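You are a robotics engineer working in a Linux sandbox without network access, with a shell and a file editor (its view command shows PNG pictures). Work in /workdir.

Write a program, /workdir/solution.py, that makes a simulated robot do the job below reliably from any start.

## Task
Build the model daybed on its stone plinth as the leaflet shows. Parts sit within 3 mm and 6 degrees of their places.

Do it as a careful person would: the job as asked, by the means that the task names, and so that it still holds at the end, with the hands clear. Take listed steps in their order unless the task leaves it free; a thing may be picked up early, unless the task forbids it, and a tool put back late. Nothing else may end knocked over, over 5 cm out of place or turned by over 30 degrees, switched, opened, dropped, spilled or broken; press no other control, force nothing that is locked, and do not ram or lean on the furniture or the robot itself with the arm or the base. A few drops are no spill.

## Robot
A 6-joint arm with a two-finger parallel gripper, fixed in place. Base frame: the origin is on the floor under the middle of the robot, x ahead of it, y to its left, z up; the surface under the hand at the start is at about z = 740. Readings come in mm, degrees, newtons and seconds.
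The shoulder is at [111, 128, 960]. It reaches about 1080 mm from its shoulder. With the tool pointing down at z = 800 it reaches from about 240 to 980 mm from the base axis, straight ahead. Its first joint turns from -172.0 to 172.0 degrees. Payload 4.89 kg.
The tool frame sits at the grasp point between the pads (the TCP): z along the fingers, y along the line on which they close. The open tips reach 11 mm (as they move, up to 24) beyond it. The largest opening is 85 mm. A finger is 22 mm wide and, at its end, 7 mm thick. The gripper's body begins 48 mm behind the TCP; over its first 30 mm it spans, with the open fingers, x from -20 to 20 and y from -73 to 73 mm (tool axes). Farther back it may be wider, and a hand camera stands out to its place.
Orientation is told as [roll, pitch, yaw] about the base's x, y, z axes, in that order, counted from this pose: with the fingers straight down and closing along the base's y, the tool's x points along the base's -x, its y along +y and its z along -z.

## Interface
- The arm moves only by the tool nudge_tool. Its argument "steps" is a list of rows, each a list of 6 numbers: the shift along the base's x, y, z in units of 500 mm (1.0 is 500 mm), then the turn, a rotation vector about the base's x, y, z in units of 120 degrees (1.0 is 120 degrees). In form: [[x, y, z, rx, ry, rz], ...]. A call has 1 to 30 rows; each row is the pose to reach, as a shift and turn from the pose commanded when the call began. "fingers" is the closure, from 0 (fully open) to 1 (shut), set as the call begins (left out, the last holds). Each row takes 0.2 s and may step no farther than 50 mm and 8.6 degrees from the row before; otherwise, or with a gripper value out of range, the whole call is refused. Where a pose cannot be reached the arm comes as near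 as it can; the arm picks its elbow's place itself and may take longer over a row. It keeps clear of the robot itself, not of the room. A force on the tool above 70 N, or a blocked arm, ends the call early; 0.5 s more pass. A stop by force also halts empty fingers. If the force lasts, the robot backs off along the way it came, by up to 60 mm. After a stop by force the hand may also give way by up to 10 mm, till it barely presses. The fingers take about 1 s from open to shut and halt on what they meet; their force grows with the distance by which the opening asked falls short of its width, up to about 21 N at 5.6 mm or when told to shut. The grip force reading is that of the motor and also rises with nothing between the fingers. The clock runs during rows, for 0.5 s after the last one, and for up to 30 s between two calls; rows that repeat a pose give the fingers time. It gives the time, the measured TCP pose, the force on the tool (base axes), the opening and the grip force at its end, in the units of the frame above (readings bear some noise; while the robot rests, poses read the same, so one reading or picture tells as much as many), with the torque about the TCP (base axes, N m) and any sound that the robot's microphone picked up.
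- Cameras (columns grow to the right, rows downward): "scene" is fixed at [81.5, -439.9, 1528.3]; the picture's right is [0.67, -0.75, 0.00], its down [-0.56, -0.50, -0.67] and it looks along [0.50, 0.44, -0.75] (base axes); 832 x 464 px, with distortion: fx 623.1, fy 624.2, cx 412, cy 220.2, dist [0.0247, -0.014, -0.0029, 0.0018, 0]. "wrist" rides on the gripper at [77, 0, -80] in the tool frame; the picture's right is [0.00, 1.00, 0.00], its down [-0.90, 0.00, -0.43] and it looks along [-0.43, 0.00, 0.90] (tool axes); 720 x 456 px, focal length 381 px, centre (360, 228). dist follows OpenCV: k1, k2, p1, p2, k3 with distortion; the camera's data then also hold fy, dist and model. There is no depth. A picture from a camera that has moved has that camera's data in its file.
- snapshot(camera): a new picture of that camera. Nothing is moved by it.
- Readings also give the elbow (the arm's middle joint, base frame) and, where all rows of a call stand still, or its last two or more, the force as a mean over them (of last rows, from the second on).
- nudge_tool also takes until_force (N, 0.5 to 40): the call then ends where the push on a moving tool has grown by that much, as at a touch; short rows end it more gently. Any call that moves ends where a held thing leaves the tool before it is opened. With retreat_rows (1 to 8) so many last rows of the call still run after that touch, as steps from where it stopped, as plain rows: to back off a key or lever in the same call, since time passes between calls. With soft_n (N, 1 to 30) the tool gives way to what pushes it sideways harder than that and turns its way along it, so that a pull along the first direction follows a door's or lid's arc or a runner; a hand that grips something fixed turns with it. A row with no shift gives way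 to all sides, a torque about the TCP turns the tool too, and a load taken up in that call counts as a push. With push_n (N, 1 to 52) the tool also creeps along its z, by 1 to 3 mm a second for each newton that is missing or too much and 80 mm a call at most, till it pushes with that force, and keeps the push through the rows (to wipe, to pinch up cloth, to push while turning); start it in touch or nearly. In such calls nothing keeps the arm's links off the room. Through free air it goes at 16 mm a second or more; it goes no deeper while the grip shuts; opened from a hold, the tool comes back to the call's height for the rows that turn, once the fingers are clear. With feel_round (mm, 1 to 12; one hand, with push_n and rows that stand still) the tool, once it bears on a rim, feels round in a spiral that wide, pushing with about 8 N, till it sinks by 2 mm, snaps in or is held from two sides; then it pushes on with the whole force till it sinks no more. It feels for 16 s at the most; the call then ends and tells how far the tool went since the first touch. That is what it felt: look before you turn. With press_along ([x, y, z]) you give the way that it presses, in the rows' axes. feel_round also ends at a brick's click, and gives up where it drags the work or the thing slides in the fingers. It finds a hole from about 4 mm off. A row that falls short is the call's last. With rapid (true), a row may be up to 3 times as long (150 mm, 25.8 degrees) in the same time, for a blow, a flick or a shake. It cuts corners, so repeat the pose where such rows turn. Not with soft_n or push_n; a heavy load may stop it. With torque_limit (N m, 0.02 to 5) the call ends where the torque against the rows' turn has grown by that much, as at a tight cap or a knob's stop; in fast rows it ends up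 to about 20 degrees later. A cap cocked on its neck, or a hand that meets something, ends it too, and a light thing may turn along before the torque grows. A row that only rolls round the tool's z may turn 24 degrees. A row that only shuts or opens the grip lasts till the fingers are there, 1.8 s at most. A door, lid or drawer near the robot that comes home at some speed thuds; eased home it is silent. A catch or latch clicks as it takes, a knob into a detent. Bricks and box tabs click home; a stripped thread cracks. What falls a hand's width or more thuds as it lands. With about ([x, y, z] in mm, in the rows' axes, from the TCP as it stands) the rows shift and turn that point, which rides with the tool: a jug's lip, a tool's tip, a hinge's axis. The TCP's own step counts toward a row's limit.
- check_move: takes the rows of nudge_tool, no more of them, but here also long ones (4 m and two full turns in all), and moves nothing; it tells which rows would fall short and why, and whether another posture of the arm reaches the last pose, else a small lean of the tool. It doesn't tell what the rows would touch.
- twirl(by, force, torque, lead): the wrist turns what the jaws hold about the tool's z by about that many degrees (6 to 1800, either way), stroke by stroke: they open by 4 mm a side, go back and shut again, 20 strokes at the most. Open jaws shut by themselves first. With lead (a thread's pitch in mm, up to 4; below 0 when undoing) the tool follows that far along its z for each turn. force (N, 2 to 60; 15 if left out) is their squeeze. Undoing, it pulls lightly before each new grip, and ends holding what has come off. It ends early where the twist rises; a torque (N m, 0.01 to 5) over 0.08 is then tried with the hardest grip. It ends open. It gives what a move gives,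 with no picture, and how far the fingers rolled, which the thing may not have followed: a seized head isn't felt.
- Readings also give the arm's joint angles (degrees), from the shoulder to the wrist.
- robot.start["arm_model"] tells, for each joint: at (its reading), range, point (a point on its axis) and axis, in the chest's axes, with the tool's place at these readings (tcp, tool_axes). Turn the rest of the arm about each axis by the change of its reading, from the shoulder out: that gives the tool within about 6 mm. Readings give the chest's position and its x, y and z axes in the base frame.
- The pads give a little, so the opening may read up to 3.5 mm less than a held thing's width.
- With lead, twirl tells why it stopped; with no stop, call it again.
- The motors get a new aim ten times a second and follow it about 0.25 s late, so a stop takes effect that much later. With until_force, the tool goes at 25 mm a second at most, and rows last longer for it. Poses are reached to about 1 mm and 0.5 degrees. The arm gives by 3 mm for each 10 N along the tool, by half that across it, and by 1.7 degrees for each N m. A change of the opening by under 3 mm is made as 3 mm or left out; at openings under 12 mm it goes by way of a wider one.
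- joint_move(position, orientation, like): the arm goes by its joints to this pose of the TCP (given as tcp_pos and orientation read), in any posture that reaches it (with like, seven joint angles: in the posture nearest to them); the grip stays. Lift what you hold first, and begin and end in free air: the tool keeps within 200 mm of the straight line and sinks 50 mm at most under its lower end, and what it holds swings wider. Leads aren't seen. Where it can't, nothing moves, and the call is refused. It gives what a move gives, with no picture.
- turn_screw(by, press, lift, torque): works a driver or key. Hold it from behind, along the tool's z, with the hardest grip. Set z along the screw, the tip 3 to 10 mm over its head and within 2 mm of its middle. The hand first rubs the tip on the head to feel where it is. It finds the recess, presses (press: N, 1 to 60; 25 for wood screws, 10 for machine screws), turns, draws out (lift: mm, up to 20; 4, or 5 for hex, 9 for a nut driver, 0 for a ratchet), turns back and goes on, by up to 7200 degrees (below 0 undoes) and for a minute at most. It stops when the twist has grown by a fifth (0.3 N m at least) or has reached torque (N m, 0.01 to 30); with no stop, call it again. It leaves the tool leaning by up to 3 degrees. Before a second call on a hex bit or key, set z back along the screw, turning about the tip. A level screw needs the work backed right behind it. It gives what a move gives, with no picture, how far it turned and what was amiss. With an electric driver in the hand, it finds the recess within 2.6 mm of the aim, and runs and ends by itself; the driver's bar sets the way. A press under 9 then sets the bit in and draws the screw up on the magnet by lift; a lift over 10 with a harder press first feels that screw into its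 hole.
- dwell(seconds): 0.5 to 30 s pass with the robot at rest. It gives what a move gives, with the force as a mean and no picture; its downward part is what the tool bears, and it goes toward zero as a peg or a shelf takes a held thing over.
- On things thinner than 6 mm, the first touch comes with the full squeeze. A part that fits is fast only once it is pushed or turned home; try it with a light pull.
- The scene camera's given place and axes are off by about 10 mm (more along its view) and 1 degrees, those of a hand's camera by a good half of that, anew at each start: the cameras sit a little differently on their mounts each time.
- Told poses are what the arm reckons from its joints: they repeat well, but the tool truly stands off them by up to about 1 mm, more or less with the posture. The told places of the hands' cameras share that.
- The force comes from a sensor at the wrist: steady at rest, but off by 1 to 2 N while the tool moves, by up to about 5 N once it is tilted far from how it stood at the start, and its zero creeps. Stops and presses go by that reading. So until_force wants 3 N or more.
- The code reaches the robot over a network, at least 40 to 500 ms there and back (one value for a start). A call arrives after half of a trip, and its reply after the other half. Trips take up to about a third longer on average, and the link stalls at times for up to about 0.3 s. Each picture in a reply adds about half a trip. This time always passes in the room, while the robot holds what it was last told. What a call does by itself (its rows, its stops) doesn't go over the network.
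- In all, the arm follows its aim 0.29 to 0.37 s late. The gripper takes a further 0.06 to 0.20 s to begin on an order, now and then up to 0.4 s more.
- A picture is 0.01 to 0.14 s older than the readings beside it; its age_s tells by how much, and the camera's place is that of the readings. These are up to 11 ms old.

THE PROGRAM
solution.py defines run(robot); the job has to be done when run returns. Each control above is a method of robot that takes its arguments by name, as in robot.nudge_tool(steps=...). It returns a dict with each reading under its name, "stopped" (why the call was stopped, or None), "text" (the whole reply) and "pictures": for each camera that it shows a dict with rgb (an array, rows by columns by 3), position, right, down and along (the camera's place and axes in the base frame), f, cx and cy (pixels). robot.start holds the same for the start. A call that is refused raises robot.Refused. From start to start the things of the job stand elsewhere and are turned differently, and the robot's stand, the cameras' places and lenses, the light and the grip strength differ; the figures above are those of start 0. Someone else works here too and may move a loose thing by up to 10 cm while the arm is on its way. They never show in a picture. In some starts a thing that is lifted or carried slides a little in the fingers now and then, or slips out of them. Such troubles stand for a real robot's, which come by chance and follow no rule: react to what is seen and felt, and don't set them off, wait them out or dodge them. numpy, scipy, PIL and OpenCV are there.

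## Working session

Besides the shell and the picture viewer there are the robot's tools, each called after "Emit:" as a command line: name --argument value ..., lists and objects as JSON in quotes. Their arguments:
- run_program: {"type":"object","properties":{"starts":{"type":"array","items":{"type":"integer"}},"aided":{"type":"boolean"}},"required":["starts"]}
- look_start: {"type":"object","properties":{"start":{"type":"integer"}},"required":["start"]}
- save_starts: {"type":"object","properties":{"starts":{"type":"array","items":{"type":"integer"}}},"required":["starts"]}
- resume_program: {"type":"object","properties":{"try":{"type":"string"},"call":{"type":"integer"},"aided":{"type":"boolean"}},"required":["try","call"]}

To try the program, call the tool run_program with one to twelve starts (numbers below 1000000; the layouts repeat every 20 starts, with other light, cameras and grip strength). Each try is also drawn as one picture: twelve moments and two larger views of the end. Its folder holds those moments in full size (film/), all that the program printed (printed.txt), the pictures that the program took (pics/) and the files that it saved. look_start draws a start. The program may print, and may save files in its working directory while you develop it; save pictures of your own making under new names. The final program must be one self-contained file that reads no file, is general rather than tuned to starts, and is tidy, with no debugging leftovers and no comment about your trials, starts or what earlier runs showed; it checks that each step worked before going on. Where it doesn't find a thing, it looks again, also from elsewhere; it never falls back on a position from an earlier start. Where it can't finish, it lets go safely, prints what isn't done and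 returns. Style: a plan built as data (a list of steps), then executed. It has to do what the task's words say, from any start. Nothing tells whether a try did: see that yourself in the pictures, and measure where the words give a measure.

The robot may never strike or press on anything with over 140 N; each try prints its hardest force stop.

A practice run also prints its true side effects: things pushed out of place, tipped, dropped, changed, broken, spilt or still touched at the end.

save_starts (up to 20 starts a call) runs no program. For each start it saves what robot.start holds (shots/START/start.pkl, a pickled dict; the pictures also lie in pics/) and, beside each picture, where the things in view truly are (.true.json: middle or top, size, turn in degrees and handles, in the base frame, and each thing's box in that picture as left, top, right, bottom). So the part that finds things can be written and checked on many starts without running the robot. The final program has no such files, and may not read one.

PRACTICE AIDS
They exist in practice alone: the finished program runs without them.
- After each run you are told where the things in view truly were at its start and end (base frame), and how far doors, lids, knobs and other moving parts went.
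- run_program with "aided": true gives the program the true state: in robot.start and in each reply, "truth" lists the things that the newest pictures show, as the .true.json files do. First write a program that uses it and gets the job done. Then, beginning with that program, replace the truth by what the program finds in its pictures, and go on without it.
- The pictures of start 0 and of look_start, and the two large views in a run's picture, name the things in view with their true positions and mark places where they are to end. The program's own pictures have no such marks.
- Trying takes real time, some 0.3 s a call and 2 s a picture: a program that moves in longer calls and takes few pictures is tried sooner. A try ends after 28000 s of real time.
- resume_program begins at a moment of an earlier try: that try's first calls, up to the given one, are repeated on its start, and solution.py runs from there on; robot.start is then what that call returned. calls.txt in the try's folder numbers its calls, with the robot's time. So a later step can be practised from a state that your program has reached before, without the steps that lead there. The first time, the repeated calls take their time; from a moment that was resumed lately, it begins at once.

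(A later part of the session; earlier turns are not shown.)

```bash
cd /workdir && cat src/f_find.py src/g_room.py
```

```text
# ---------------------------------------------------------------- finding things

SURE, LIKELY, FAINT = 0.7, 0.45, 0.25


class Grid:
    """Square cells over a patch of the table."""

    def __init__(self, low, high, cell):
        self.low, self.cell = np.array(low[:2], float), cell
        self.shape = tuple(np.ceil((np.array(high[:2]) - self.low) / cell).astype(int)[::-1] + 1)

    def cells(self, points):
        """Rows and columns of points; those outside go to the border."""
        return tuple(np.clip((points[..., i] - self.low[i]) / self.cell + 0.5, 0, self.shape[1 - i] - 1)
                     .astype(np.intp) for i in (1, 0))

    def points(self, rows, columns, z=TABLE):
        return np.stack(np.broadcast_arrays(self.low[0] + columns * self.cell,
                                            self.low[1] + rows * self.cell, z), axis=-1)

    def warp(self, view, image, z):
        """What a view shows at each cell, were it at this height."""
        T = inverse(view.place)
        K = np.array([[view.f, 0, view.centre[0]], [0, view.f, view.centre[1]], [0, 0, 1]])
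        H = K @ np.c_[T[:3, :2] * self.cell, carry(T, np.r_[self.low, z])]
        return cv2.warpPerspective(image, H, self.shape[::-1], flags=cv2.INTER_LINEAR | cv2.WARP_INVERSE_MAP)

    def relief(self, solids):
        """The height of the solids' tops in each cell."""
        heights = np.full(self.shape, TABLE, np.float32)
        for solid, T in solids:
            for piece in solid.pieces:
                corners = carry(T, piece.corners)
                (r0, r1), (c0, c1) = self.cells(np.array([corners.min(0), corners.max(0)]))
                normals = piece.normals @ T[:3, :3].T
                offsets = piece.offsets + normals @ T[:3, 3] + 0.4 * self.cell * np.hypot(*normals[:, :2].T)
                up = np.where(np.abs(normals[:, 2]) < 1e-4, 1e-4, normals[:, 2])
                z = (offsets - self.points(*np.mgrid[r0:r1 + 1, c0:c1 + 1], 0) @ normals.T) / up
                top = np.minimum(z[..., up > 0].min(-1), corners[:, 2].max())
                patch = heights[r0:r1 + 1, c0:c1 + 1]
                np.maximum(patch, np.where(top >= z[..., up < 0].max(-1), top, TABLE), out=patch)
        return heights


def around(centre, radius, cell):
    return Grid(centre[:2] - radius, centre[:2] + radius, cell)


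def disc(radius):
    """A round kernel; the radius is in cells."""
    n = int(radius)
    return (np.hypot(*np.mgrid[-n:n + 1, -n:n + 1]) <= radius + 0.3).astype(np.uint8)


def spot_plinth(view):
    """The pose of the largest patch of stone in a view, and whether it has the plinth's size."""
    grid = Grid((-200, -900), (1000, 700), 2.5)
    stone = grid.warp(view, view.colours[..., 2] * view.free, TABLE + 14) > 0.5
    stone = cv2.morphologyEx(stone.astype(np.uint8), cv2.MORPH_OPEN, np.ones((5, 5), np.uint8))
    count, labels, stats, _ = cv2.connectedComponentsWithStats(stone)
    found = []
    for label in range(1, count):
        points = grid.points(*np.nonzero(labels == label))[:, :2].astype(np.float32)
        (x, y), size, angle = cv2.minAreaRect(points)
        share = stats[label, cv2.CC_STAT_AREA] * grid.cell ** 2 / (260 * 140)
        if share > 0.15 and max(size) < 310 and min(size) < 190 and 250 < np.hypot(x, y) < 950:
            whole = abs(max(size) - 262) < 22 and abs(min(size) - 142) < 18
            found.append((share, pose((x, y, TABLE), turn(Z, angle + 90 * (size[1] > size[0]))), whole))
    return max(found, key=lambda f: f[0])[1:] if found else (None, False)


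class Hull:
    """Where a set of views shows red or yellow that no known thing accounts for."""

    def __init__(self, views, known):
        self.views = views
        self.images = [np.dstack([v.colours[..., :2], v.free]) * v.free[..., None] for v in views]
        for solid, T in known:
            self.explain(solid, T)

    def explain(self, solid, T):
        for view, image in zip(self.views, self.images):
            view.blot(image, solid.pieces, T, 2)

    def slice(self, grid, z, fewest=2):
        """Red and yellow at a height: near 1 where all views agree."""
        total = sum(grid.warp(view, image, z) for view, image in zip(self.views, self.images))
        return (total[..., :2] / np.maximum(total[..., 2:], fewest - 0.1)) ** 3


def outline_kernels(solid, R, cell):
    """For each colour, a kernel that answers to the solid's outline as seen from above."""
    grid = around(np.zeros(2), cell * np.ceil((solid.radius + 10) / cell), cell / 2)
    T = resting(solid, R, (0, 0))
    channels = CHANNEL[solid.colours]
    masks = {c: grid.relief([(Solid([p for p, k in zip(solid.pieces, channels) if k == c]), T)]) > TABLE + 1
             for c in set(channels)}
    whole = np.any(list(masks.values()), axis=0).astype(np.uint8)
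    ring = cv2.dilate(whole, disc(7 / grid.cell)) - cv2.dilate(whole, disc(1.5 / grid.cell))
    return {c: np.float32(mask / whole.sum() - 0.7 * ring / ring.sum()) for c, mask in masks.items()}


def guesses(kind, hull, grid, allowed, lift):
    """Rough poses of a kind's parts, the likeliest first, grouped by the place that they account for."""
    solid, peaks = kind.solid, []
    for R in kind.rests:
        z = TABLE + lift + min(0.7 * np.ptp(solid.corners @ R[2]), 30)
        colours = np.maximum(hull.slice(grid, z), hull.slice(grid, z + 9)) * allowed[..., None]
        kernels = outline_kernels(solid, R, grid.cell)
        size = len(next(iter(kernels.values())))
        reach = np.hypot(*np.ptp(solid.corners @ R[:2].T, axis=0)) / 2
        yaws = np.linspace(0, 180, int(np.pi * reach / 5) + 1, endpoint=False)
        best, best_yaw = np.zeros(grid.shape, np.float32), np.zeros(grid.shape)
        for yaw in yaws:
            M = cv2.getRotationMatrix2D((size // 2,) * 2, -yaw, 1)
            score = 0
            for channel, kernel in kernels.items():
                kernel = cv2.blur(cv2.warpAffine(kernel, M, (size, size)), (2, 2))[::2, ::2] * 4
                score = score + cv2.filter2D(colours[..., channel], -1, kernel, borderType=cv2.BORDER_CONSTANT)
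            best_yaw[score > best] = yaw
            best = np.maximum(best, score)
        for row, column in np.argwhere((best > 0.25) & (best >= cv2.dilate(best, disc(4)))):
            peaks.append((best[row, column], grid.points(row, column), best_yaw[row, column], R))
    groups = []
    for score, place, yaw, R in sorted(peaks, key=lambda peak: -peak[0]):
        group = next((g for g in groups if np.linalg.norm(g[1] - place) < 18), None)
        if group is None:
            groups.append(group := (score, place, []))
        for T in (resting(solid, turn(Z, yaw + flip) @ R, place, TABLE + lift) for flip in (0, 180)):
            if score > 0.6 * group[0] and not any(same_pose(kind, T, other, 14, 12) for other in group[2]):
                group[2].append(T)
    return [poses for _, _, poses in groups]


def same_pose(kind, A, B, distance, angle):
    middle = pose(kind.solid.middle)
    return any(np.all(np.less(apart(A @ middle, twin @ middle), (distance, angle))) for twin in kind.twins(B))


def best_views(solid, T, views, count=5):
    """Views that show a solid well, from directions as different as may be."""
    points = carry(T, solid.corners)
    middle = carry(T, solid.middle)
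    rated = []
    for view in views:
        sight = view.place[:3, 3] - middle
        shown = view.shows(view.project(points)[0]).mean()
        if shown > 0.3:
            rated.append((shown ** 2 / np.linalg.norm(sight), unit(sight), view))
    chosen = []
    while rated and len(chosen) < count:
        chosen.append(max(rated, key=lambda r: r[0] * min([0.6] + [np.linalg.norm(r[1] - c[1]) for c in chosen])))
        rated = [r for r in rated if r is not chosen[-1]]
    return [view for _, _, view in chosen]


def near_by(solid, T, solids, reach=50):
    """Those of the solids that come near one."""
    points = carry(T, solid.skin(10.0))
    return [(other, place) for other, place in solids
            if other.distance(carry(inverse(place), points)).min() < reach]


def pin_down(kind, poses, views, solids, thorough=False):
    """The best of some rough poses after fitting, and its likeness. Its tilt is kept if that will do."""
    group = alone(kind.solid)
    views, others = best_views(kind.solid, poses[0], views), near_by(kind.solid, poses[0], solids)
    if len(views) < 2:
        return poses[0], 0.0

    def rated(T, prior, reaches, handicap=0.0):
        T = fit(group, T, views, prior, reaches, others)
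        return T, likeness(group, T, views, others) - handicap

    kept = sorted((rated(T, UNTILTED, COARSE) for T in poses), key=lambda pair: -pair[1])
    tried = [rated(kept[0][0], UNTILTED, (2, 2))]
    if tried[0][1] > 0.12:
        tried += [rated(T, FREE, (8, 6) + FINE, 0.04) for T, _ in kept[:3]]
    best = max(tried, key=lambda pair: pair[1])
    if thorough and 0.25 < best[1] < SURE:
        middle, lengthwise = pose(kind.solid.middle), np.eye(3)[np.argmax(kind.solid.high - kind.solid.low)]
        starts = [(T @ pose(by * lengthwise), UNTILTED, 0.0) for T, _ in kept[:4] for by in both(9)]
        best = max(best, *(rated(T, prior, COARSE + FINE, cost) for T, prior, cost in starts), key=lambda pair: pair[1])
        for axis, angle in itertools.product(np.eye(3), both(22)):
            if best[1] < SURE:
                T = best[0] @ middle @ pose(R=turn(axis, angle)) @ inverse(middle)
                best = max(best, rated(T, FREE, COARSE + FINE, 0.04), key=lambda pair: pair[1])
    return best


def search(kind, count, hull, grid, allowed, solids, lift=0.0):
    """Up to so many parts of a kind, as poses with their likeness."""
    found, groups = [], guesses(kind, hull, grid, allowed, lift)[:count + 3]
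    for poses in groups:
        found.append(pin_down(kind, poses, hull.views, solids))
        if DEBUG: print('   ', kind.name, len(poses), carry(found[-1][0], kind.solid.middle).round(), round(slope(found[-1][0][:3, 2])), round(found[-1][1], 2))  #DBG
        if sum(score > SURE for _, score in found) >= count:
            break
    if sum(score > 0.6 for _, score in found) < count:
        for index in sorted(range(len(found)), key=lambda i: -found[i][1])[:count + 1]:
            if found[index][1] < 0.6:
                found[index] = pin_down(kind, [found[index][0], *groups[index]], hull.views, solids, True)
                if DEBUG: print('     thorough', carry(found[index][0], kind.solid.middle).round(), round(slope(found[index][0][:3, 2])), round(found[index][1], 2))  #DBG
    chosen = []
    for T, score in sorted(found, key=lambda pair: -pair[1]):
        taken = [(kind.solid, other) for other, _ in chosen] + [s for s in solids if s[0].colours[0] != PLAIN]
        if score > LIKELY and not near_by(kind.solid, T, taken, -3):
            chosen.append((T, score))
    return chosen[:count]


def locate_bench(views, centre):
    """The bench's pose, by a rail that stands in its holder; None if no holders bear one out."""
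    hull, grid = Hull(views, []), around(centre, 520, 3.0)
    everywhere, group = np.ones(grid.shape, bool), [(solid, np.eye(4)) for solid in HOLDERS]
    best = 0.35, None
    for name, places in RACKED.items():
        kind = KINDS[name]
        for T, _ in search(replace(kind, rests=kind.rests[:1]), kind.count + 1, hull, grid, everywhere, []):
            for place, flip in itertools.product(places, (0, 180)):
                bench = pose((*T[:2, 3], TABLE + place[2, 3]), turn(Z, bearing(T[:3, 0]) + flip)) @ inverse(place)
                if (centre - bench[:3, 3]) @ bench[:3, 1] < -100:
                    bench = fit(group, bench, views, SLIDING, (5,) + FINE)
                    best = max(best, (likeness(group, bench, views), bench), key=lambda pair: pair[0])
                    if DEBUG: print('bench', name, bench[:3, 3].round(), round(likeness(group, bench, views), 2))  #DBG
        if best[0] > SURE:
            break
    return best[1]


def find_leaflets(views, bench):
    """The leaflets at the back of the bench, by their pale lower edges."""
    corners = carry(bench, BENCH)
    grid = Grid(corners.min(0) - 200, corners.max(0) + 200, 3.0)
    seen = sum(grid.warp(v, np.dstack([v.colours[..., 3] * v.free, v.free]), TABLE + 2) for v in views)
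    pale = (seen[..., 0] + 0.05) / (seen[..., 1] + 0.1)
    edge, side = np.linspace(-204, 204, 24), np.linspace(6, 60, 8)
    inner, outer = (np.array([(x, -5 * s, 0) for x in edge]
                             + [(k * (210 + 6 * s), y, 0) for k in (-1, 1) for y in side]) for s in (-1, 1))
    found = []
    for xs in (np.arange(-200, 200, 4), np.arange(600, 850, 4)):
        places = carry(bench, np.array([(x, y, 0) for x in xs for y in np.arange(-20, 120, 4)]))
        rated = []
        for yaw in range(-20, 21, 2):
            R = bench[:3, :3] @ turn(Z, yaw)
            score = (pale[grid.cells(places[:, None] + inner @ R.T)]
                     - pale[grid.cells(places[:, None] + outer @ R.T)]).mean(1)
            rated.append((score.max(), pose(places[score.argmax()], R)))
        score, T = max(rated, key=lambda pair: pair[0])
        if DEBUG: print('leaflet', round(score, 2), carry(inverse(bench), T[:3, 3]).round(), round(bearing((inverse(bench) @ T)[:3, 0])))  #DBG
        if score > 0.12:
            found.append((LEAFLET, T))
    return found


DEBUG = False  #DBG
# ---------------------------------------------------------------- the room

@dataclass(eq=False)
class Thing:
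    """A part of the kit, where it is believed to be, and the step that has built it in."""
    kind: Kind
    pose: np.ndarray
    built: object = None

    @property
    def placed(self):
        return self.kind.solid, self.pose

    @property
    def middle(self):
        return carry(self.pose, self.kind.solid.middle)


class Relief:
    """The heights of what stands on a patch of the table."""

    def __init__(self, grid, solids):
        self.grid, self.layers = grid, {0: grid.relief(solids)}

    def layer(self, margin):
        if margin not in self.layers:
            self.layers[margin] = cv2.dilate(self.layers[0], disc(margin / self.grid.cell))
        return self.layers[margin]

    def over(self, points, margin):
        """How high points are over all that stands within a margin of them."""
        return points[..., 2] - self.layer(margin)[self.grid.cells(points)]

    def headroom(self, poses, points, margin):
        """The least such height, for a body of points at each of some poses."""
        poses = np.asarray(poses, np.float32)
        return self.over(points @ poses[:, :3, :3].transpose(0, 2, 1) + poses[:, None, :3, 3], margin).min(1)

    def tightness(self, T, points):
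        """The cost of bringing a body straight down to a pose; infinite if it would touch."""
        world = carry(T, points)
        return next((cost for margin, cost in ((6, 0), (3, 0.4), (1.2, 1.2))
                     if self.over(world, margin).min() > 1.0), np.inf)


class Room:
    """What is known of the bench and all that stands on it."""

    def __init__(self, plinth):
        self.plinth, self.bench = plinth, None
        self.holders, self.clutter, self.things = [], [], []

    def solids(self, *without):
        return ([(PLINTH, self.plinth)] * (self.plinth is not None) + self.holders + self.clutter
                + [thing.placed for thing in self.things if thing not in without])

    def loose(self, kind=None):
        return [thing for thing in self.things if not thing.built and kind in (None, thing.kind)]

    def missing(self, kind):
        return kind.count - sum(thing.kind is kind for thing in self.things)

    def open_steps(self, plan):
        return [step for step in plan if not any(thing.built is step for thing in self.things)]

    def seat_of(self, step):
        """Where a step's part belongs; for one that goes into the seat frame, by where that has come to lie."""
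        frames = [t for t in self.things if t.built and t.built is not step and t.kind.solid is FRAME and step.depth]
        return (frames[0].pose @ inverse(frames[0].built.seat) if frames else self.plinth) @ step.seat

    def in_place(self, step, T, tolerance=2.0):
        seat = step.kind.nearest(self.seat_of(step), T)
        return same_pose(step.kind, T, seat, tolerance, 8) and abs(step_between(seat, T)[5]) < np.radians(2 * tolerance)

    def settled(self, kind, T):
        """A pose that all but stands in a holder or rests on the table, brought to that height."""
        for place in RACKED.get(kind.name, ()):
            if same_pose(kind, T, self.bench @ place, 6, 3):
                return pose((*T[:2, 3], TABLE + place[2, 3]), turn(Z, bearing(T[:3, 0])))
        gap = carry(T, kind.solid.corners)[:, 2].min() - TABLE
        return shifted(T, -gap * Z) if gap < 1.6 and np.abs(T[2, :3]).max() > 0.999 else T

    def on_plinth(self, thing):
        return bool(near_by(*thing.placed, [(PLINTH_SPACE, self.plinth)], 3))

    def least_likeness(self, thing):
        """Less will do on the model, where a part is seen against its own colour."""
        return FAINT if self.on_plinth(thing) else LIKELY

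    def move_model(self, plinth):
        for thing in self.things:
            if thing.built:
                thing.pose = plinth @ inverse(self.plinth) @ thing.pose
        self.plinth = plinth

    def chart(self, *without):
        return Relief(Grid((-300, -1200), (1300, 900), 4.0), self.solids(*without))

    def close_up(self, point, *without):
        return Relief(around(point, 270, 1.0), self.solids(*without))

    def on_bench(self, points):
        local = carry(inverse(self.bench), points)
        return ((local >= BENCH.min(0)) & (local <= BENCH.max(0)))[..., :2].all(-1)

    def free_spots(self, thing, count=4):
        """Roomy places on the table, well within reach, to set a thing down."""
        chart = self.chart(thing)
        points = chart.grid.points(*np.indices(chart.grid.shape))
        free = (chart.layer(0) < TABLE + 1) & self.on_bench(points)
        room = np.minimum(ndimage.distance_transform_edt(free) * chart.grid.cell, thing.kind.solid.radius + 70)
        reach = np.hypot(points[..., 0], points[..., 1])
        merit = room - np.abs(reach - 620) / 12 - np.linalg.norm(points - thing.middle, axis=2) / 60
        merit[(reach < 380) | (reach > 880) | (room < thing.kind.solid.radius + 8)] = -np.inf
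        spots = []
        while len(spots) < count and np.isfinite(merit.max()):
            spots.append(points.reshape(-1, 3)[merit.argmax()])
            merit[np.linalg.norm(points - spots[-1], axis=2) < 70] = -np.inf
        return spots


def route(arm, chart, goal, body, hub):
    """Poses that take a body up, across and down to the goal, as clear of everything as may be."""
    start, best = arm.aim, (np.inf, None)

    def raised(T, height, inward):
        return shifted(T, max(height - T[2, 3], 0) * Z + inward * unit((hub - T[:3, 3]) * (1, 1, 0)))

    def rise(T, via):
        """Straight up for the first bit, so that the hand is free before it moves aside."""
        return [T, shifted(T, min(via[2, 3] - T[2, 3], 30) * Z), via]

    low = min(start[2, 3], goal[2, 3])
    options = itertools.product(low + np.array([0, 40, 80, 130, 190, 260, 340]), *[(0, 70, 160)] * 2)
    for height, out, back in sorted(options, key=lambda o: o[0] + o[1] + o[2]):
        cost = (height - low + out + back) / 100
        if cost >= best[0]:
            break
        up, down = rise(start, raised(start, height, out)), rise(goal, raised(goal, height, back))[::-1]
        if not arm.kin.reaches(np.array(up[1:] + down), chart, 0).all():
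            continue
        up, down = ([T for a, b in zip(leg, leg[1:]) if apart(a, b)[0] > 1 for T in straight(a, b)]
                    for leg in (up, down))
        first, last = raised(start, height, out), raised(goal, height, back)
        path = up + up[-1:] + arm.swing(first, last) + [last] * bool(down) + down
        poses = np.array(path)
        if arm.kin.reaches(poses, chart, 0).all():
            cost += 0.6 * (chart.headroom(poses, body, 16) < 16).sum()
            if cost < best[0] and chart.headroom(poses, body, 0).min() > 2:
                best = cost, path
    return best[1]
```

```bash
cd /workdir && cat src/h_grip.py src/i_plan.py src/j_eyes.py
```

```text
# ---------------------------------------------------------------- choosing a grip

HOVER = 60.0
STEEPEST = 62.0
GIVE = 0.3


@dataclass(eq=False)
class Grip:
    """The tool's pose in the frame of the part that it holds."""
    tool: np.ndarray
    width: float
    cost: float


@dataclass
class Move:
    """A thing, the grip to take it by and the pose to leave it in; it is let go `drop` above that."""
    cost: float
    thing: Thing
    grip: Grip
    goal: np.ndarray
    take_gap: float
    leave_gap: float
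    drop: float


@functools.cache
def grips_of(kind, rough):
    """The grips, rough or not, in which the pads get a fair hold of a part."""
    solid, grips = kind.solid, []
    centre = solid.skin(3.0).mean(0)
    for pinch in [pinch for pinch in kind.pinches if pinch.rough == rough]:
        axes = turn(X, pinch.roll).T
        closing, (other, up) = axes[pinch.axis], np.delete(axes, pinch.axis, axis=0)
        width = np.ptp(pinch.faces)
        pads = np.array([(x, y, tip_reach(width) - z) for y in both(width / 2 - 1.3)
                         for x in np.arange(-10, 11, 2.0) for z in np.arange(0.5, 30)])
        fingers = Solid(finger_pieces(round(width + 3))).skin(2.5)
        for lean, side in itertools.product(range(-180, 180, 10), (0, 180)):
            R = turn(closing, lean) @ np.array([np.cross(up, closing), closing, -up]).T @ turn(Z, side)
            for spot, height in itertools.product(pinch.spots, pinch.heights):
                tool = pose(np.mean(pinch.faces) * closing + spot * other + height * up - tip_reach(width) * R[:, 2], R)
                touching = solid.distance(carry(tool, pads)) < 0
                area = touching.reshape(2, -1).sum(1).min()
                if area >= 7 and solid.distance(carry(tool, fingers)).min() > 0.8:
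                    lever = np.linalg.norm(np.cross(carry(tool, pads[touching]).mean(0) - centre, closing))
                    facing = 0.004 * spot * (other @ R[:, 0])
                    grips.append(Grip(tool, width, pinch.cost + 12 / area + lever / 100 - facing))
    return grips


def way_out(tool):
    """The way nearest to straight up in which the open jaws can leave a part; also for a stack of poses."""
    closing = tool[..., :3, 1]
    return unit(Z - closing * closing[..., 2:])


def reach_cost(kin, chart, tools, fine=False):
    """The cost of having the tool at these poses and over them; infinite where the arm can't.

    Upright tools with level jaws cost least. For `fine` work the camera has to look down from above.
    """
    tilt = np.degrees(np.arccos(np.clip(-tools[:, 2, 2], -1, 1)))
    allowed = (tilt < 36) & (tools[:, 2, 0] > -0.35) if fine else tilt < STEEPEST
    for rise in (0, HOVER + 15):
        lifted = tools.copy()
        lifted[:, :3, 3] += rise * way_out(tools)
        allowed &= kin.reaches(lifted, chart)
    q = kin.solve(lifted)[0]
    cost = ((tilt / 35) ** 2 + tilt / 50 + np.abs(tools[:, 2, 1])
            + ramp(-q[:, 2], -35, -12) + 0.4 * ramp(np.abs(q[:, 5]), 120, 169))
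    return np.where(allowed, cost, np.inf)


def jaw_room(relief, solid, T, grip, spares):
    """The cheapest opening at which the hand can come down on a part or leave it: (cost, opening)."""
    tool = T @ grip.tool
    way = way_out(tool)
    passed = [shifted(tool, rise * way) for rise in ((0,) if way[2] > 0.995 else (0, 12, 30, HOVER))]
    shut = relief.tightness(tool, hand_skin(round(grip.width)))
    best = np.inf, None
    for spare, cost in spares:
        gap = min(round(grip.width + spare), 85)
        if shut + cost < best[0]:
            cost += max(shut, *(relief.tightness(P, hand_skin(gap)) for P in passed))
            hand = carry(grip.tool, hand_skin(gap, 4.0))
            hand = hand[np.linalg.norm(hand - solid.middle, axis=1) < solid.radius + 45]
            if cost < best[0] and all(solid.distance(hand + rise * way @ T[:3, :3]).min() > 0.8
                                      for rise in (0, 6, 14, 26, 40)):
                best = cost, gap
    return best


TAKING, LEAVING = ((18, 0), (12, 0.15), (7, 0.5)), ((12, 0), (6, 0.2))


def plan_move(kin, room, thing, goals, drops=(0,), without=(), limit=np.inf, rough=False):
    """The best way to bring a thing to one of some poses, or None. Things in `without` count as gone."""
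    solid, grips = thing.kind.solid, grips_of(thing.kind, False) + (grips_of(thing.kind, True) if rough else [])
    tools, chart = np.array([grip.tool for grip in grips]), room.chart(thing, *without)
    costs = reach_cost(kin, chart, thing.pose @ tools) + [grip.cost for grip in grips]
    usable = np.flatnonzero(np.isfinite(costs))
    if not len(usable) or not len(goals):
        return None
    costs = costs[usable, None] + np.array([reach_cost(kin, chart, goal @ tools[usable], not rough)
                                            for goal in goals]).T

    @functools.cache
    def relief(x, y):
        return room.close_up(np.array([x, y]), thing, *without)

    @functools.cache
    def taking(grip):
        return jaw_room(relief(*thing.middle[:2]), solid, thing.pose, grip, TAKING)

    best = None
    for index in np.argsort(costs, axis=None):
        row, column = np.unravel_index(index, costs.shape)
        grip, goal = grips[usable[row]], goals[column]
        if costs[row, column] >= limit:
            break
        take_cost, take_gap = taking(grip)
        for drop in drops:
            cost = costs[row, column] + take_cost + 0.4 * drop
            if cost < limit:
                there = relief(*np.round(carry(goal, solid.middle)[:2], -1))
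                leave_cost, leave_gap = jaw_room(there, solid, shifted(goal, drop * Z), grip, LEAVING)
                if cost + leave_cost < limit:
                    limit = cost + leave_cost
                    best = Move(limit, thing, grip, goal, take_gap, leave_gap, drop)
    return best


def plan_parking(kin, room, thing, without=()):
    """A way to put a thing on a perch from which it can be built in, or else on a free spot."""
    kind, spots = thing.kind, room.free_spots(thing)
    step = thing.built or next(step for step in room.open_steps(PLAN) if step.kind is kind)
    seats, gone = kind.twins(room.seat_of(step)), [thing, *without, *filter(room.on_plinth, room.loose())]
    others = [solid for solid in room.solids(thing, *without) if solid[0] not in HOLDERS]
    choices = [[T for T, rest in (room.bench @ np.array(perch) for perch in kind.perches)
                if not near_by(kind.solid, T, others, 10) and plan_move(kin, room, Thing(kind, rest), seats, step.drops, gone)]]
    choices += [[resting(kind.solid, turn(Z, yaw) @ R, spot) for spot in spots for yaw in range(0, 360, 30)]
                for R in kind.parks]
    drops = (0, 5, 10) if kind.perches else (0,)
    return next(filter(None, (plan_move(kin, room, thing, goals, drops, without, rough=True) for goals in choices)), None)


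def plan_shove(kin, room, thing):
    """Tool poses between which the open finger tips push a flat thing sideways into the clear."""
    solid, relief, chart = thing.kind.solid, room.close_up(thing.middle, thing), room.chart(thing)
    hand, best = hand_skin(70), (np.inf, None)
    if solid.high[2] > 16 or slope(thing.pose[:3, 2]) > 5:
        return None
    for side, lean, camera, length in itertools.product((-1, 1), (0, 15, 25, 35, 45), (0, 180), (20, 30, 45)):
        way = unit(side * thing.pose[:3, 1] * (1, 1, 0))
        R = turn(np.cross(Z, way), lean) @ turn(Z, bearing(way) + camera) @ DOWN
        points = hand @ R.T
        points[:, 2] += (height := 2.5 - points[:, 2].min())
        front = (points[points[:, 2] < solid.high[2]] @ way).max()
        start = pose(thing.middle * (1, 1, 0) + (TABLE + height) * Z - (solid.high[1] + front + 3) * way, R)
        swept = [shifted(start, way * (length + 3) * t) for t in (0, 0.5, 1)]
        there = shifted(thing.pose, length * way)
        cost = (reach_cost(kin, chart, np.array(swept)).max() + max(relief.tightness(T, hand) for T in swept)
                + relief.tightness(shifted(there, 2 * Z), solid.skin(4.0)))
        if cost < np.inf:
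            cost += min(grip.cost + jaw_room(relief, solid, there, grip, TAKING)[0]
                        for grip in grips_of(thing.kind, False) if grip.tool[2, 2] < -0.999)
            if cost - length / 200 < best[0]:
                best = cost - length / 200, (swept[0], swept[-1], there)
    return best[1]


# ---------------------------------------------------------------- the plan

@dataclass(eq=False)
class Step:
    """One part to put in. Its place is in the plinth's frame, with y toward the daybed's back.

    It slides in over its last `depth` mm. Where the fingers can't follow it all the way, it is let
    go from one of the heights in `drops` and then pressed home. A `firm` part has no play. It counts
    as in if it comes to bear less than `slack` above its place. A pad is `tucked` in end first, and
    may then be slid `aside` along y till it meets the frame.
    """
    name: str
    place: tuple
    yaw: float = 0.0
    depth: float = 0.0
    drops: tuple = (0.0,)
    firm: bool = False
    slack: float = 4.5
    tucked: bool = False
    aside: float = 0.0

    @property
    def kind(self):
        return KINDS[self.name]

    @property
    def seat(self):
        return pose(self.place, turn(Z, self.yaw))


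# The aprons are set outward on their pins, so that they clear one another's shoulders.
PLAN = [
    *(Step('leg', (x, y, 6), depth=10, firm=True) for x, y in PINS),
    *(Step('short apron', (x, 0, 34), yaw=90, depth=21, firm=True) for x in both(PIN_X + 0.4)),
    *(Step('long apron', (0, y, 34), depth=17, firm=True, slack=2.5) for y in both(PIN_Y + 0.6)),
    Step('seat frame', (0, 0, 56), depth=11, firm=True, slack=2.5),
    Step('yellow pad', (0, -19.3, 64), depth=4, slack=1.5, tucked=True, aside=-2.0),
    Step('red pad', (0, 18.6, 64), depth=12, drops=(5.8,), slack=1.5, tucked=True),
    *(Step('bolster', (x, 0, 76), yaw=90, slack=9) for x in both(86)),
    Step('low table', (0, 0, 76), yaw=90, slack=9),
    *(Step('cushion', (x, 0, 76), slack=9) for x in both(50)),
    Step('backrest', (0, 47, 58), depth=10, firm=True, slack=6),
    *(Step('armrest', (x, -5, 58), yaw=90, depth=10, drops=(0, 5.5), firm=True, slack=3) for x in both(106)),
]

# Looks at the plinth that calibrate the camera: turn from its bearing, elevation, distance.
CALIBRATION = [(-100, 65, 270), (-60, 85, 250), (0, 50, 290), (20, 88, 240), (90, 60, 270), (120, 85, 250)]
# Places on the bench to look at in a survey, with the elevation to look from.
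SURVEY = ([(x, -370, 85) for x in range(-330, 331, 165)] + [(x, -220, 85) for x in range(330, -331, -165)]
          + [(-330, 60, 75)] + [(x, -70, 85) for x in range(-330, 331, 165)] + [(330, 60, 75)])


# ---------------------------------------------------------------- doing the job

TRIES = 10
UNSEEN = Solid([box((-300, 1300), (-1200, 900), (TABLE, TABLE + 70), colour=PLAIN)]), np.eye(4)


class Moved(Trouble):
    """Something near a point, perhaps a built part that is now suspect, is not where it was believed to be."""

    def __init__(self, text, point, suspect=None):
        super().__init__(text)
        self.point, self.suspect = point, suspect


class Eyes:
    """Takes the hand to where it can see, and keeps the room up to date."""

    def __init__(self, arm):
        self.arm, self.room, self.surveys = arm, Room(None), 0
        self.room.clutter = [UNSEEN]

    def travel(self, goal, opening=None, load=None):
        """Goes over to a pose. The load is a held thing and its pose in the tool frame."""
        if not self.try_travel(goal, opening, load):
            raise Trouble('there is no clear way')

    def try_travel(self, goal, opening, load=None):
        arm, room = self.arm, self.room
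        body = [hand_skin(round(gap), 6.0) for gap in (arm.gap, arm.gap if opening is None else opening)]
        if load:
            body.append(carry(load[1], load[0].kind.solid.skin(6.0)))
        chart, body = room.chart(*(load or ())[:1]), np.vstack(body).astype(np.float32)
        hub = 520 * heading(bearing((goal if room.plinth is None else room.plinth)[:3, 3]))
        path = route(arm, chart, goal, body, hub)
        if path is None:
            return False
        if not arm.follow(path + [goal], opening):
            log('  !travel', step_between(goal, arm.pose), arm.force, arm.reply['text'][:300])  #DBG
            raise Trouble('the arm was stopped on its way')
        arm.aim = arm.pose
        return True

    def look_at(self, point, distance, azimuth, elevation):
        """A view of a point, from about that direction; None if the hand can't get there."""
        arm, chart = self.arm, self.room.chart()
        outward = bearing(point)
        for farther, lower, swing in itertools.product((0, 50, 110), (0, 8, 16, 26), (0, 0.5, 1)):
            T = aimed(point, distance + farther, azimuth + swing * wrapped(outward - azimuth), elevation - lower)
            if (arm.kin.reaches(T[None], chart)[0] and chart.headroom([T], hand_skin(85, 6.0), 16)[0] > 16
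                    and self.try_travel(T, 85)):
                return arm.look()
        return None

    def look_round(self, point, distance, directions):
        views = [self.look_at(point, distance, bearing(point) + turned, elevation) for turned, elevation in directions]
        return [view for view in views if view]

    def spot_plinth_from(self, lookouts):
        """The plinth's rough pose, from the first of some lookouts that shows it whole."""
        for point in lookouts:
            for distance in (450, 380, 420):
                view = self.look_at(point, distance, bearing(point), 82)
                plinth, whole = spot_plinth(view) if view else (None, False)
                if plinth is None:
                    break
                point = plinth[:3, 3]
                if whole and distance != 450:
                    return plinth, view
        raise Trouble('the plinth is not to be seen')

    def find_plinth(self):
        """Finds the plinth where the scene camera is aimed, and calibrates the hand camera on it."""
        scene = self.arm.robot.start['pictures']['scene']
        aim = scene['position'] + scene['along'] * (TABLE - scene['position'][2]) / scene['along'][2]
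        aim = aim - 80 * heading(bearing(aim))
        plinth, view = self.spot_plinth_from([turn(Z, swing) @ aim for swing in (0, -20, 10, -40)])
        top = plinth[:3, 3] + 16 * Z
        views = [view] + [self.look_at(top, distance, bearing(top) + turned, elevation)
                          for turned, elevation, distance in CALIBRATION]
        self.arm.camera.seat = np.eye(4)
        plinth, misfit = calibrate(self.arm.camera, [v for v in views if v], plinth, (20, 14, 10, 8, 4, 3, 2, 2))
        log('plinth', plinth[:3, 3], bearing(plinth[:3, 0]), 'misfit', misfit, 'seat', self.arm.camera.seat[:3, 3])  #DBG
        if misfit > 0.6:
            raise Trouble('the pictures of the plinth disagree')
        self.room.plinth = pose(plinth[:3, 3], turn(Z, bearing(plinth[:3, 0])))

    def find_bench(self):
        """Finds the bench's holders by the rails that stand in them."""
        room, views = self.room, []
        centre = room.plinth[:3, 3]
        for swings, ahead in (((-40, 0, 30), 230), ((-75, -20, 15), 160)):
            for swing in swings:
                azimuth = bearing(centre) + swing
                views.append(self.look_at(centre + ahead * heading(azimuth), 400, azimuth, 64))
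            views = [view for view in views if view]
            room.bench = locate_bench(views, centre)
            if room.bench is not None:
                break
        else:
            raise Trouble('the holders are not to be seen')
        room.holders = [(solid, room.bench) for solid in HOLDERS]
        room.clutter = [UNSEEN, (WALLS, room.bench), (OTHER_KIT, room.bench), (LEAFLET, room.bench @ pose((0, 40, 0)))]
        if room.plinth[:3, 1] @ room.bench[:3, 1] < 0:
            room.plinth = room.plinth @ pose(R=turn(Z, 180))

    def survey(self):
        """Looks over the whole bench for the loose parts, each time from other angles."""
        room = self.room
        turned, lower = ((0, 0), (35, 12), (-35, 12))[self.surveys % 3]
        self.surveys += 1
        azimuth = bearing(room.bench[:3, 1]) + turned
        views = [self.look_at(carry(room.bench, np.array([x, y, 0])), 380, azimuth, elevation - lower)
                 for x, y, elevation in SURVEY]
        views = [view for view in views if view]
        group = [(solid, np.eye(4)) for solid in HOLDERS]
        room.bench = fit(group, room.bench, views, SLIDING, FINE)
        room.holders = [(solid, room.bench) for solid in HOLDERS]
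        leaflets = find_leaflets(views, room.bench) or [c for c in room.clutter if c[0] is LEAFLET]
        room.clutter = [(WALLS, room.bench), (OTHER_KIT, room.bench), *leaflets]
        corners = carry(room.bench, BENCH)
        self.take_stock(views, Grid(corners.min(0), corners.max(0), 3.0))

    def look_again(self, point, suspect=None):
        """Looks closely round a point where things may not be as believed."""
        room = self.room
        point = np.array([*point[:2], min(around(point, 20, 4.0).relief(room.solids()).mean() + 10, TABLE + 80)])
        views = self.look_round(point, 300, ((-70, 76), (0, 86), (70, 76), (0, 58)))
        if np.linalg.norm(point - room.plinth[:3, 3]) < 170:
            self.sight_model(views)
        self.take_stock(views, around(point, 210, 3.0), suspect)

    def hunt(self, kind):
        """Looks farther afield while a part of a kind is missing."""
        if self.room.missing(kind):
            self.look_again(self.room.plinth[:3, 3])
        if self.room.missing(kind):
            self.survey()

    def check(self, thing, views, tolerance):
        """Corrects by some views what is believed of a thing. It takes good grounds to count a built one as loose."""
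        room, kind = self.room, thing.kind
        solids = near_by(*thing.placed, room.solids(thing))
        T, score = pin_down(kind, kind.flips(thing.pose), views, solids, thorough=not thing.built)
        log('  check', kind.name, thing.middle, step_between(thing.pose, T) * (1, 1, 1, 57, 57, 57), score)  #DBG
        if thing.built:
            seat = kind.nearest(room.seat_of(thing.built), thing.pose)
            seated = likeness(alone(kind.solid), seat, best_views(kind.solid, seat, views), solids)
            log('    seated', seated, step_between(seat, T) * (1, 1, 1, 57, 57, 57))  #DBG
            if room.in_place(thing.built, T, tolerance) and score > FAINT:
                thing.pose = T if score > SURE else thing.pose
                return
            if seated > max(score - 0.12, FAINT):
                return
            thing.built = None
        thing.pose = room.settled(kind, T)
        if score < room.least_likeness(thing):
            room.things.remove(thing)

    def take_stock(self, views, grid, suspect=None):
        """Checks the movable things in a patch against views, and searches it for those that are missing."""
        room = self.room
        points = grid.points(*np.indices(grid.shape))
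        for thing in list(room.things):
            inside = ((thing.middle > points[0, 0]) & (thing.middle < points[-1, -1]))[:2].all()
            movable = thing is suspect or not (thing.built and thing.built.depth)
            if inside and movable and len(best_views(*thing.placed, views)) >= 3:
                self.check(thing, views, 2.0 if thing is suspect else 3.2)
        hull = Hull(views, [thing.placed for thing in room.things] + [(OTHER_KIT, room.bench)])
        allowed = grid.relief(room.clutter) < TABLE + 5
        model = grid.relief([(PLINTH, room.plinth)] + [t.placed for t in room.things if t.built]) - TABLE
        for lift, kind in itertools.product([0, *sorted({16, round(float(np.percentile(model[model > 0], 70)))})]
                                            if model.any() else [0], KINDS.values()):
            if room.missing(kind):
                where = allowed & (model > 0) if lift else allowed
                for T, score in search(kind, room.missing(kind), hull, grid, where, room.solids(), lift):
                    room.things.append(Thing(kind, room.settled(kind, T)))
                    hull.explain(kind.solid, T)
                    log('  found', kind.name, room.things[-1].middle, round(bearing(T[:3, 0])), 'tilt', round(slope(T[:3, 2])), score)  #DBG
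        log('  missing', [kind.name for kind in KINDS.values() if room.missing(kind)])  #DBG

    def sight_model(self, views, held=None, reaches=()):
        """Brings the plinth, with all that is built on it, to where the views show it."""
        room = self.room
        firm = [thing for thing in room.things if thing.built and thing.built.firm]
        group = alone(PLINTH) + [(thing.kind.solid, inverse(room.plinth) @ thing.pose) for thing in firm]
        others = near_by(PLINTH, room.plinth, [t.placed for t in room.things if t not in firm and t is not held], 70)
        others += [held.placed] if held else []
        T, score = refit(group, [fit(group, room.plinth, views, SLIDING, reaches, others)], views, SLIDING, others)
        log('    model', step_between(room.plinth, T)[:3], apart(room.plinth, T)[1], score)  #DBG
        if score < 0.3:
            return False
        room.move_model(T)
        return True

    def find_model(self):
        """Finds the plinth anew, after it was moved."""
        room = self.room
        centre = room.plinth[:3, 3]
        views = self.look_round(centre, 380, ((-40, 80), (40, 80)))
        if not self.sight_model(views):
            plinth, _ = self.spot_plinth_from([centre, turn(Z, -15) @ centre])
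            room.move_model(min((plinth, plinth @ pose(R=turn(Z, 180))), key=lambda T: apart(T, room.plinth)[1]))
            views = self.look_round(plinth[:3, 3], 300, ((-40, 80), (40, 80)))
            if not self.sight_model(views, reaches=(20, 14, 10)):
                raise Trouble('the plinth is not to be seen')
```

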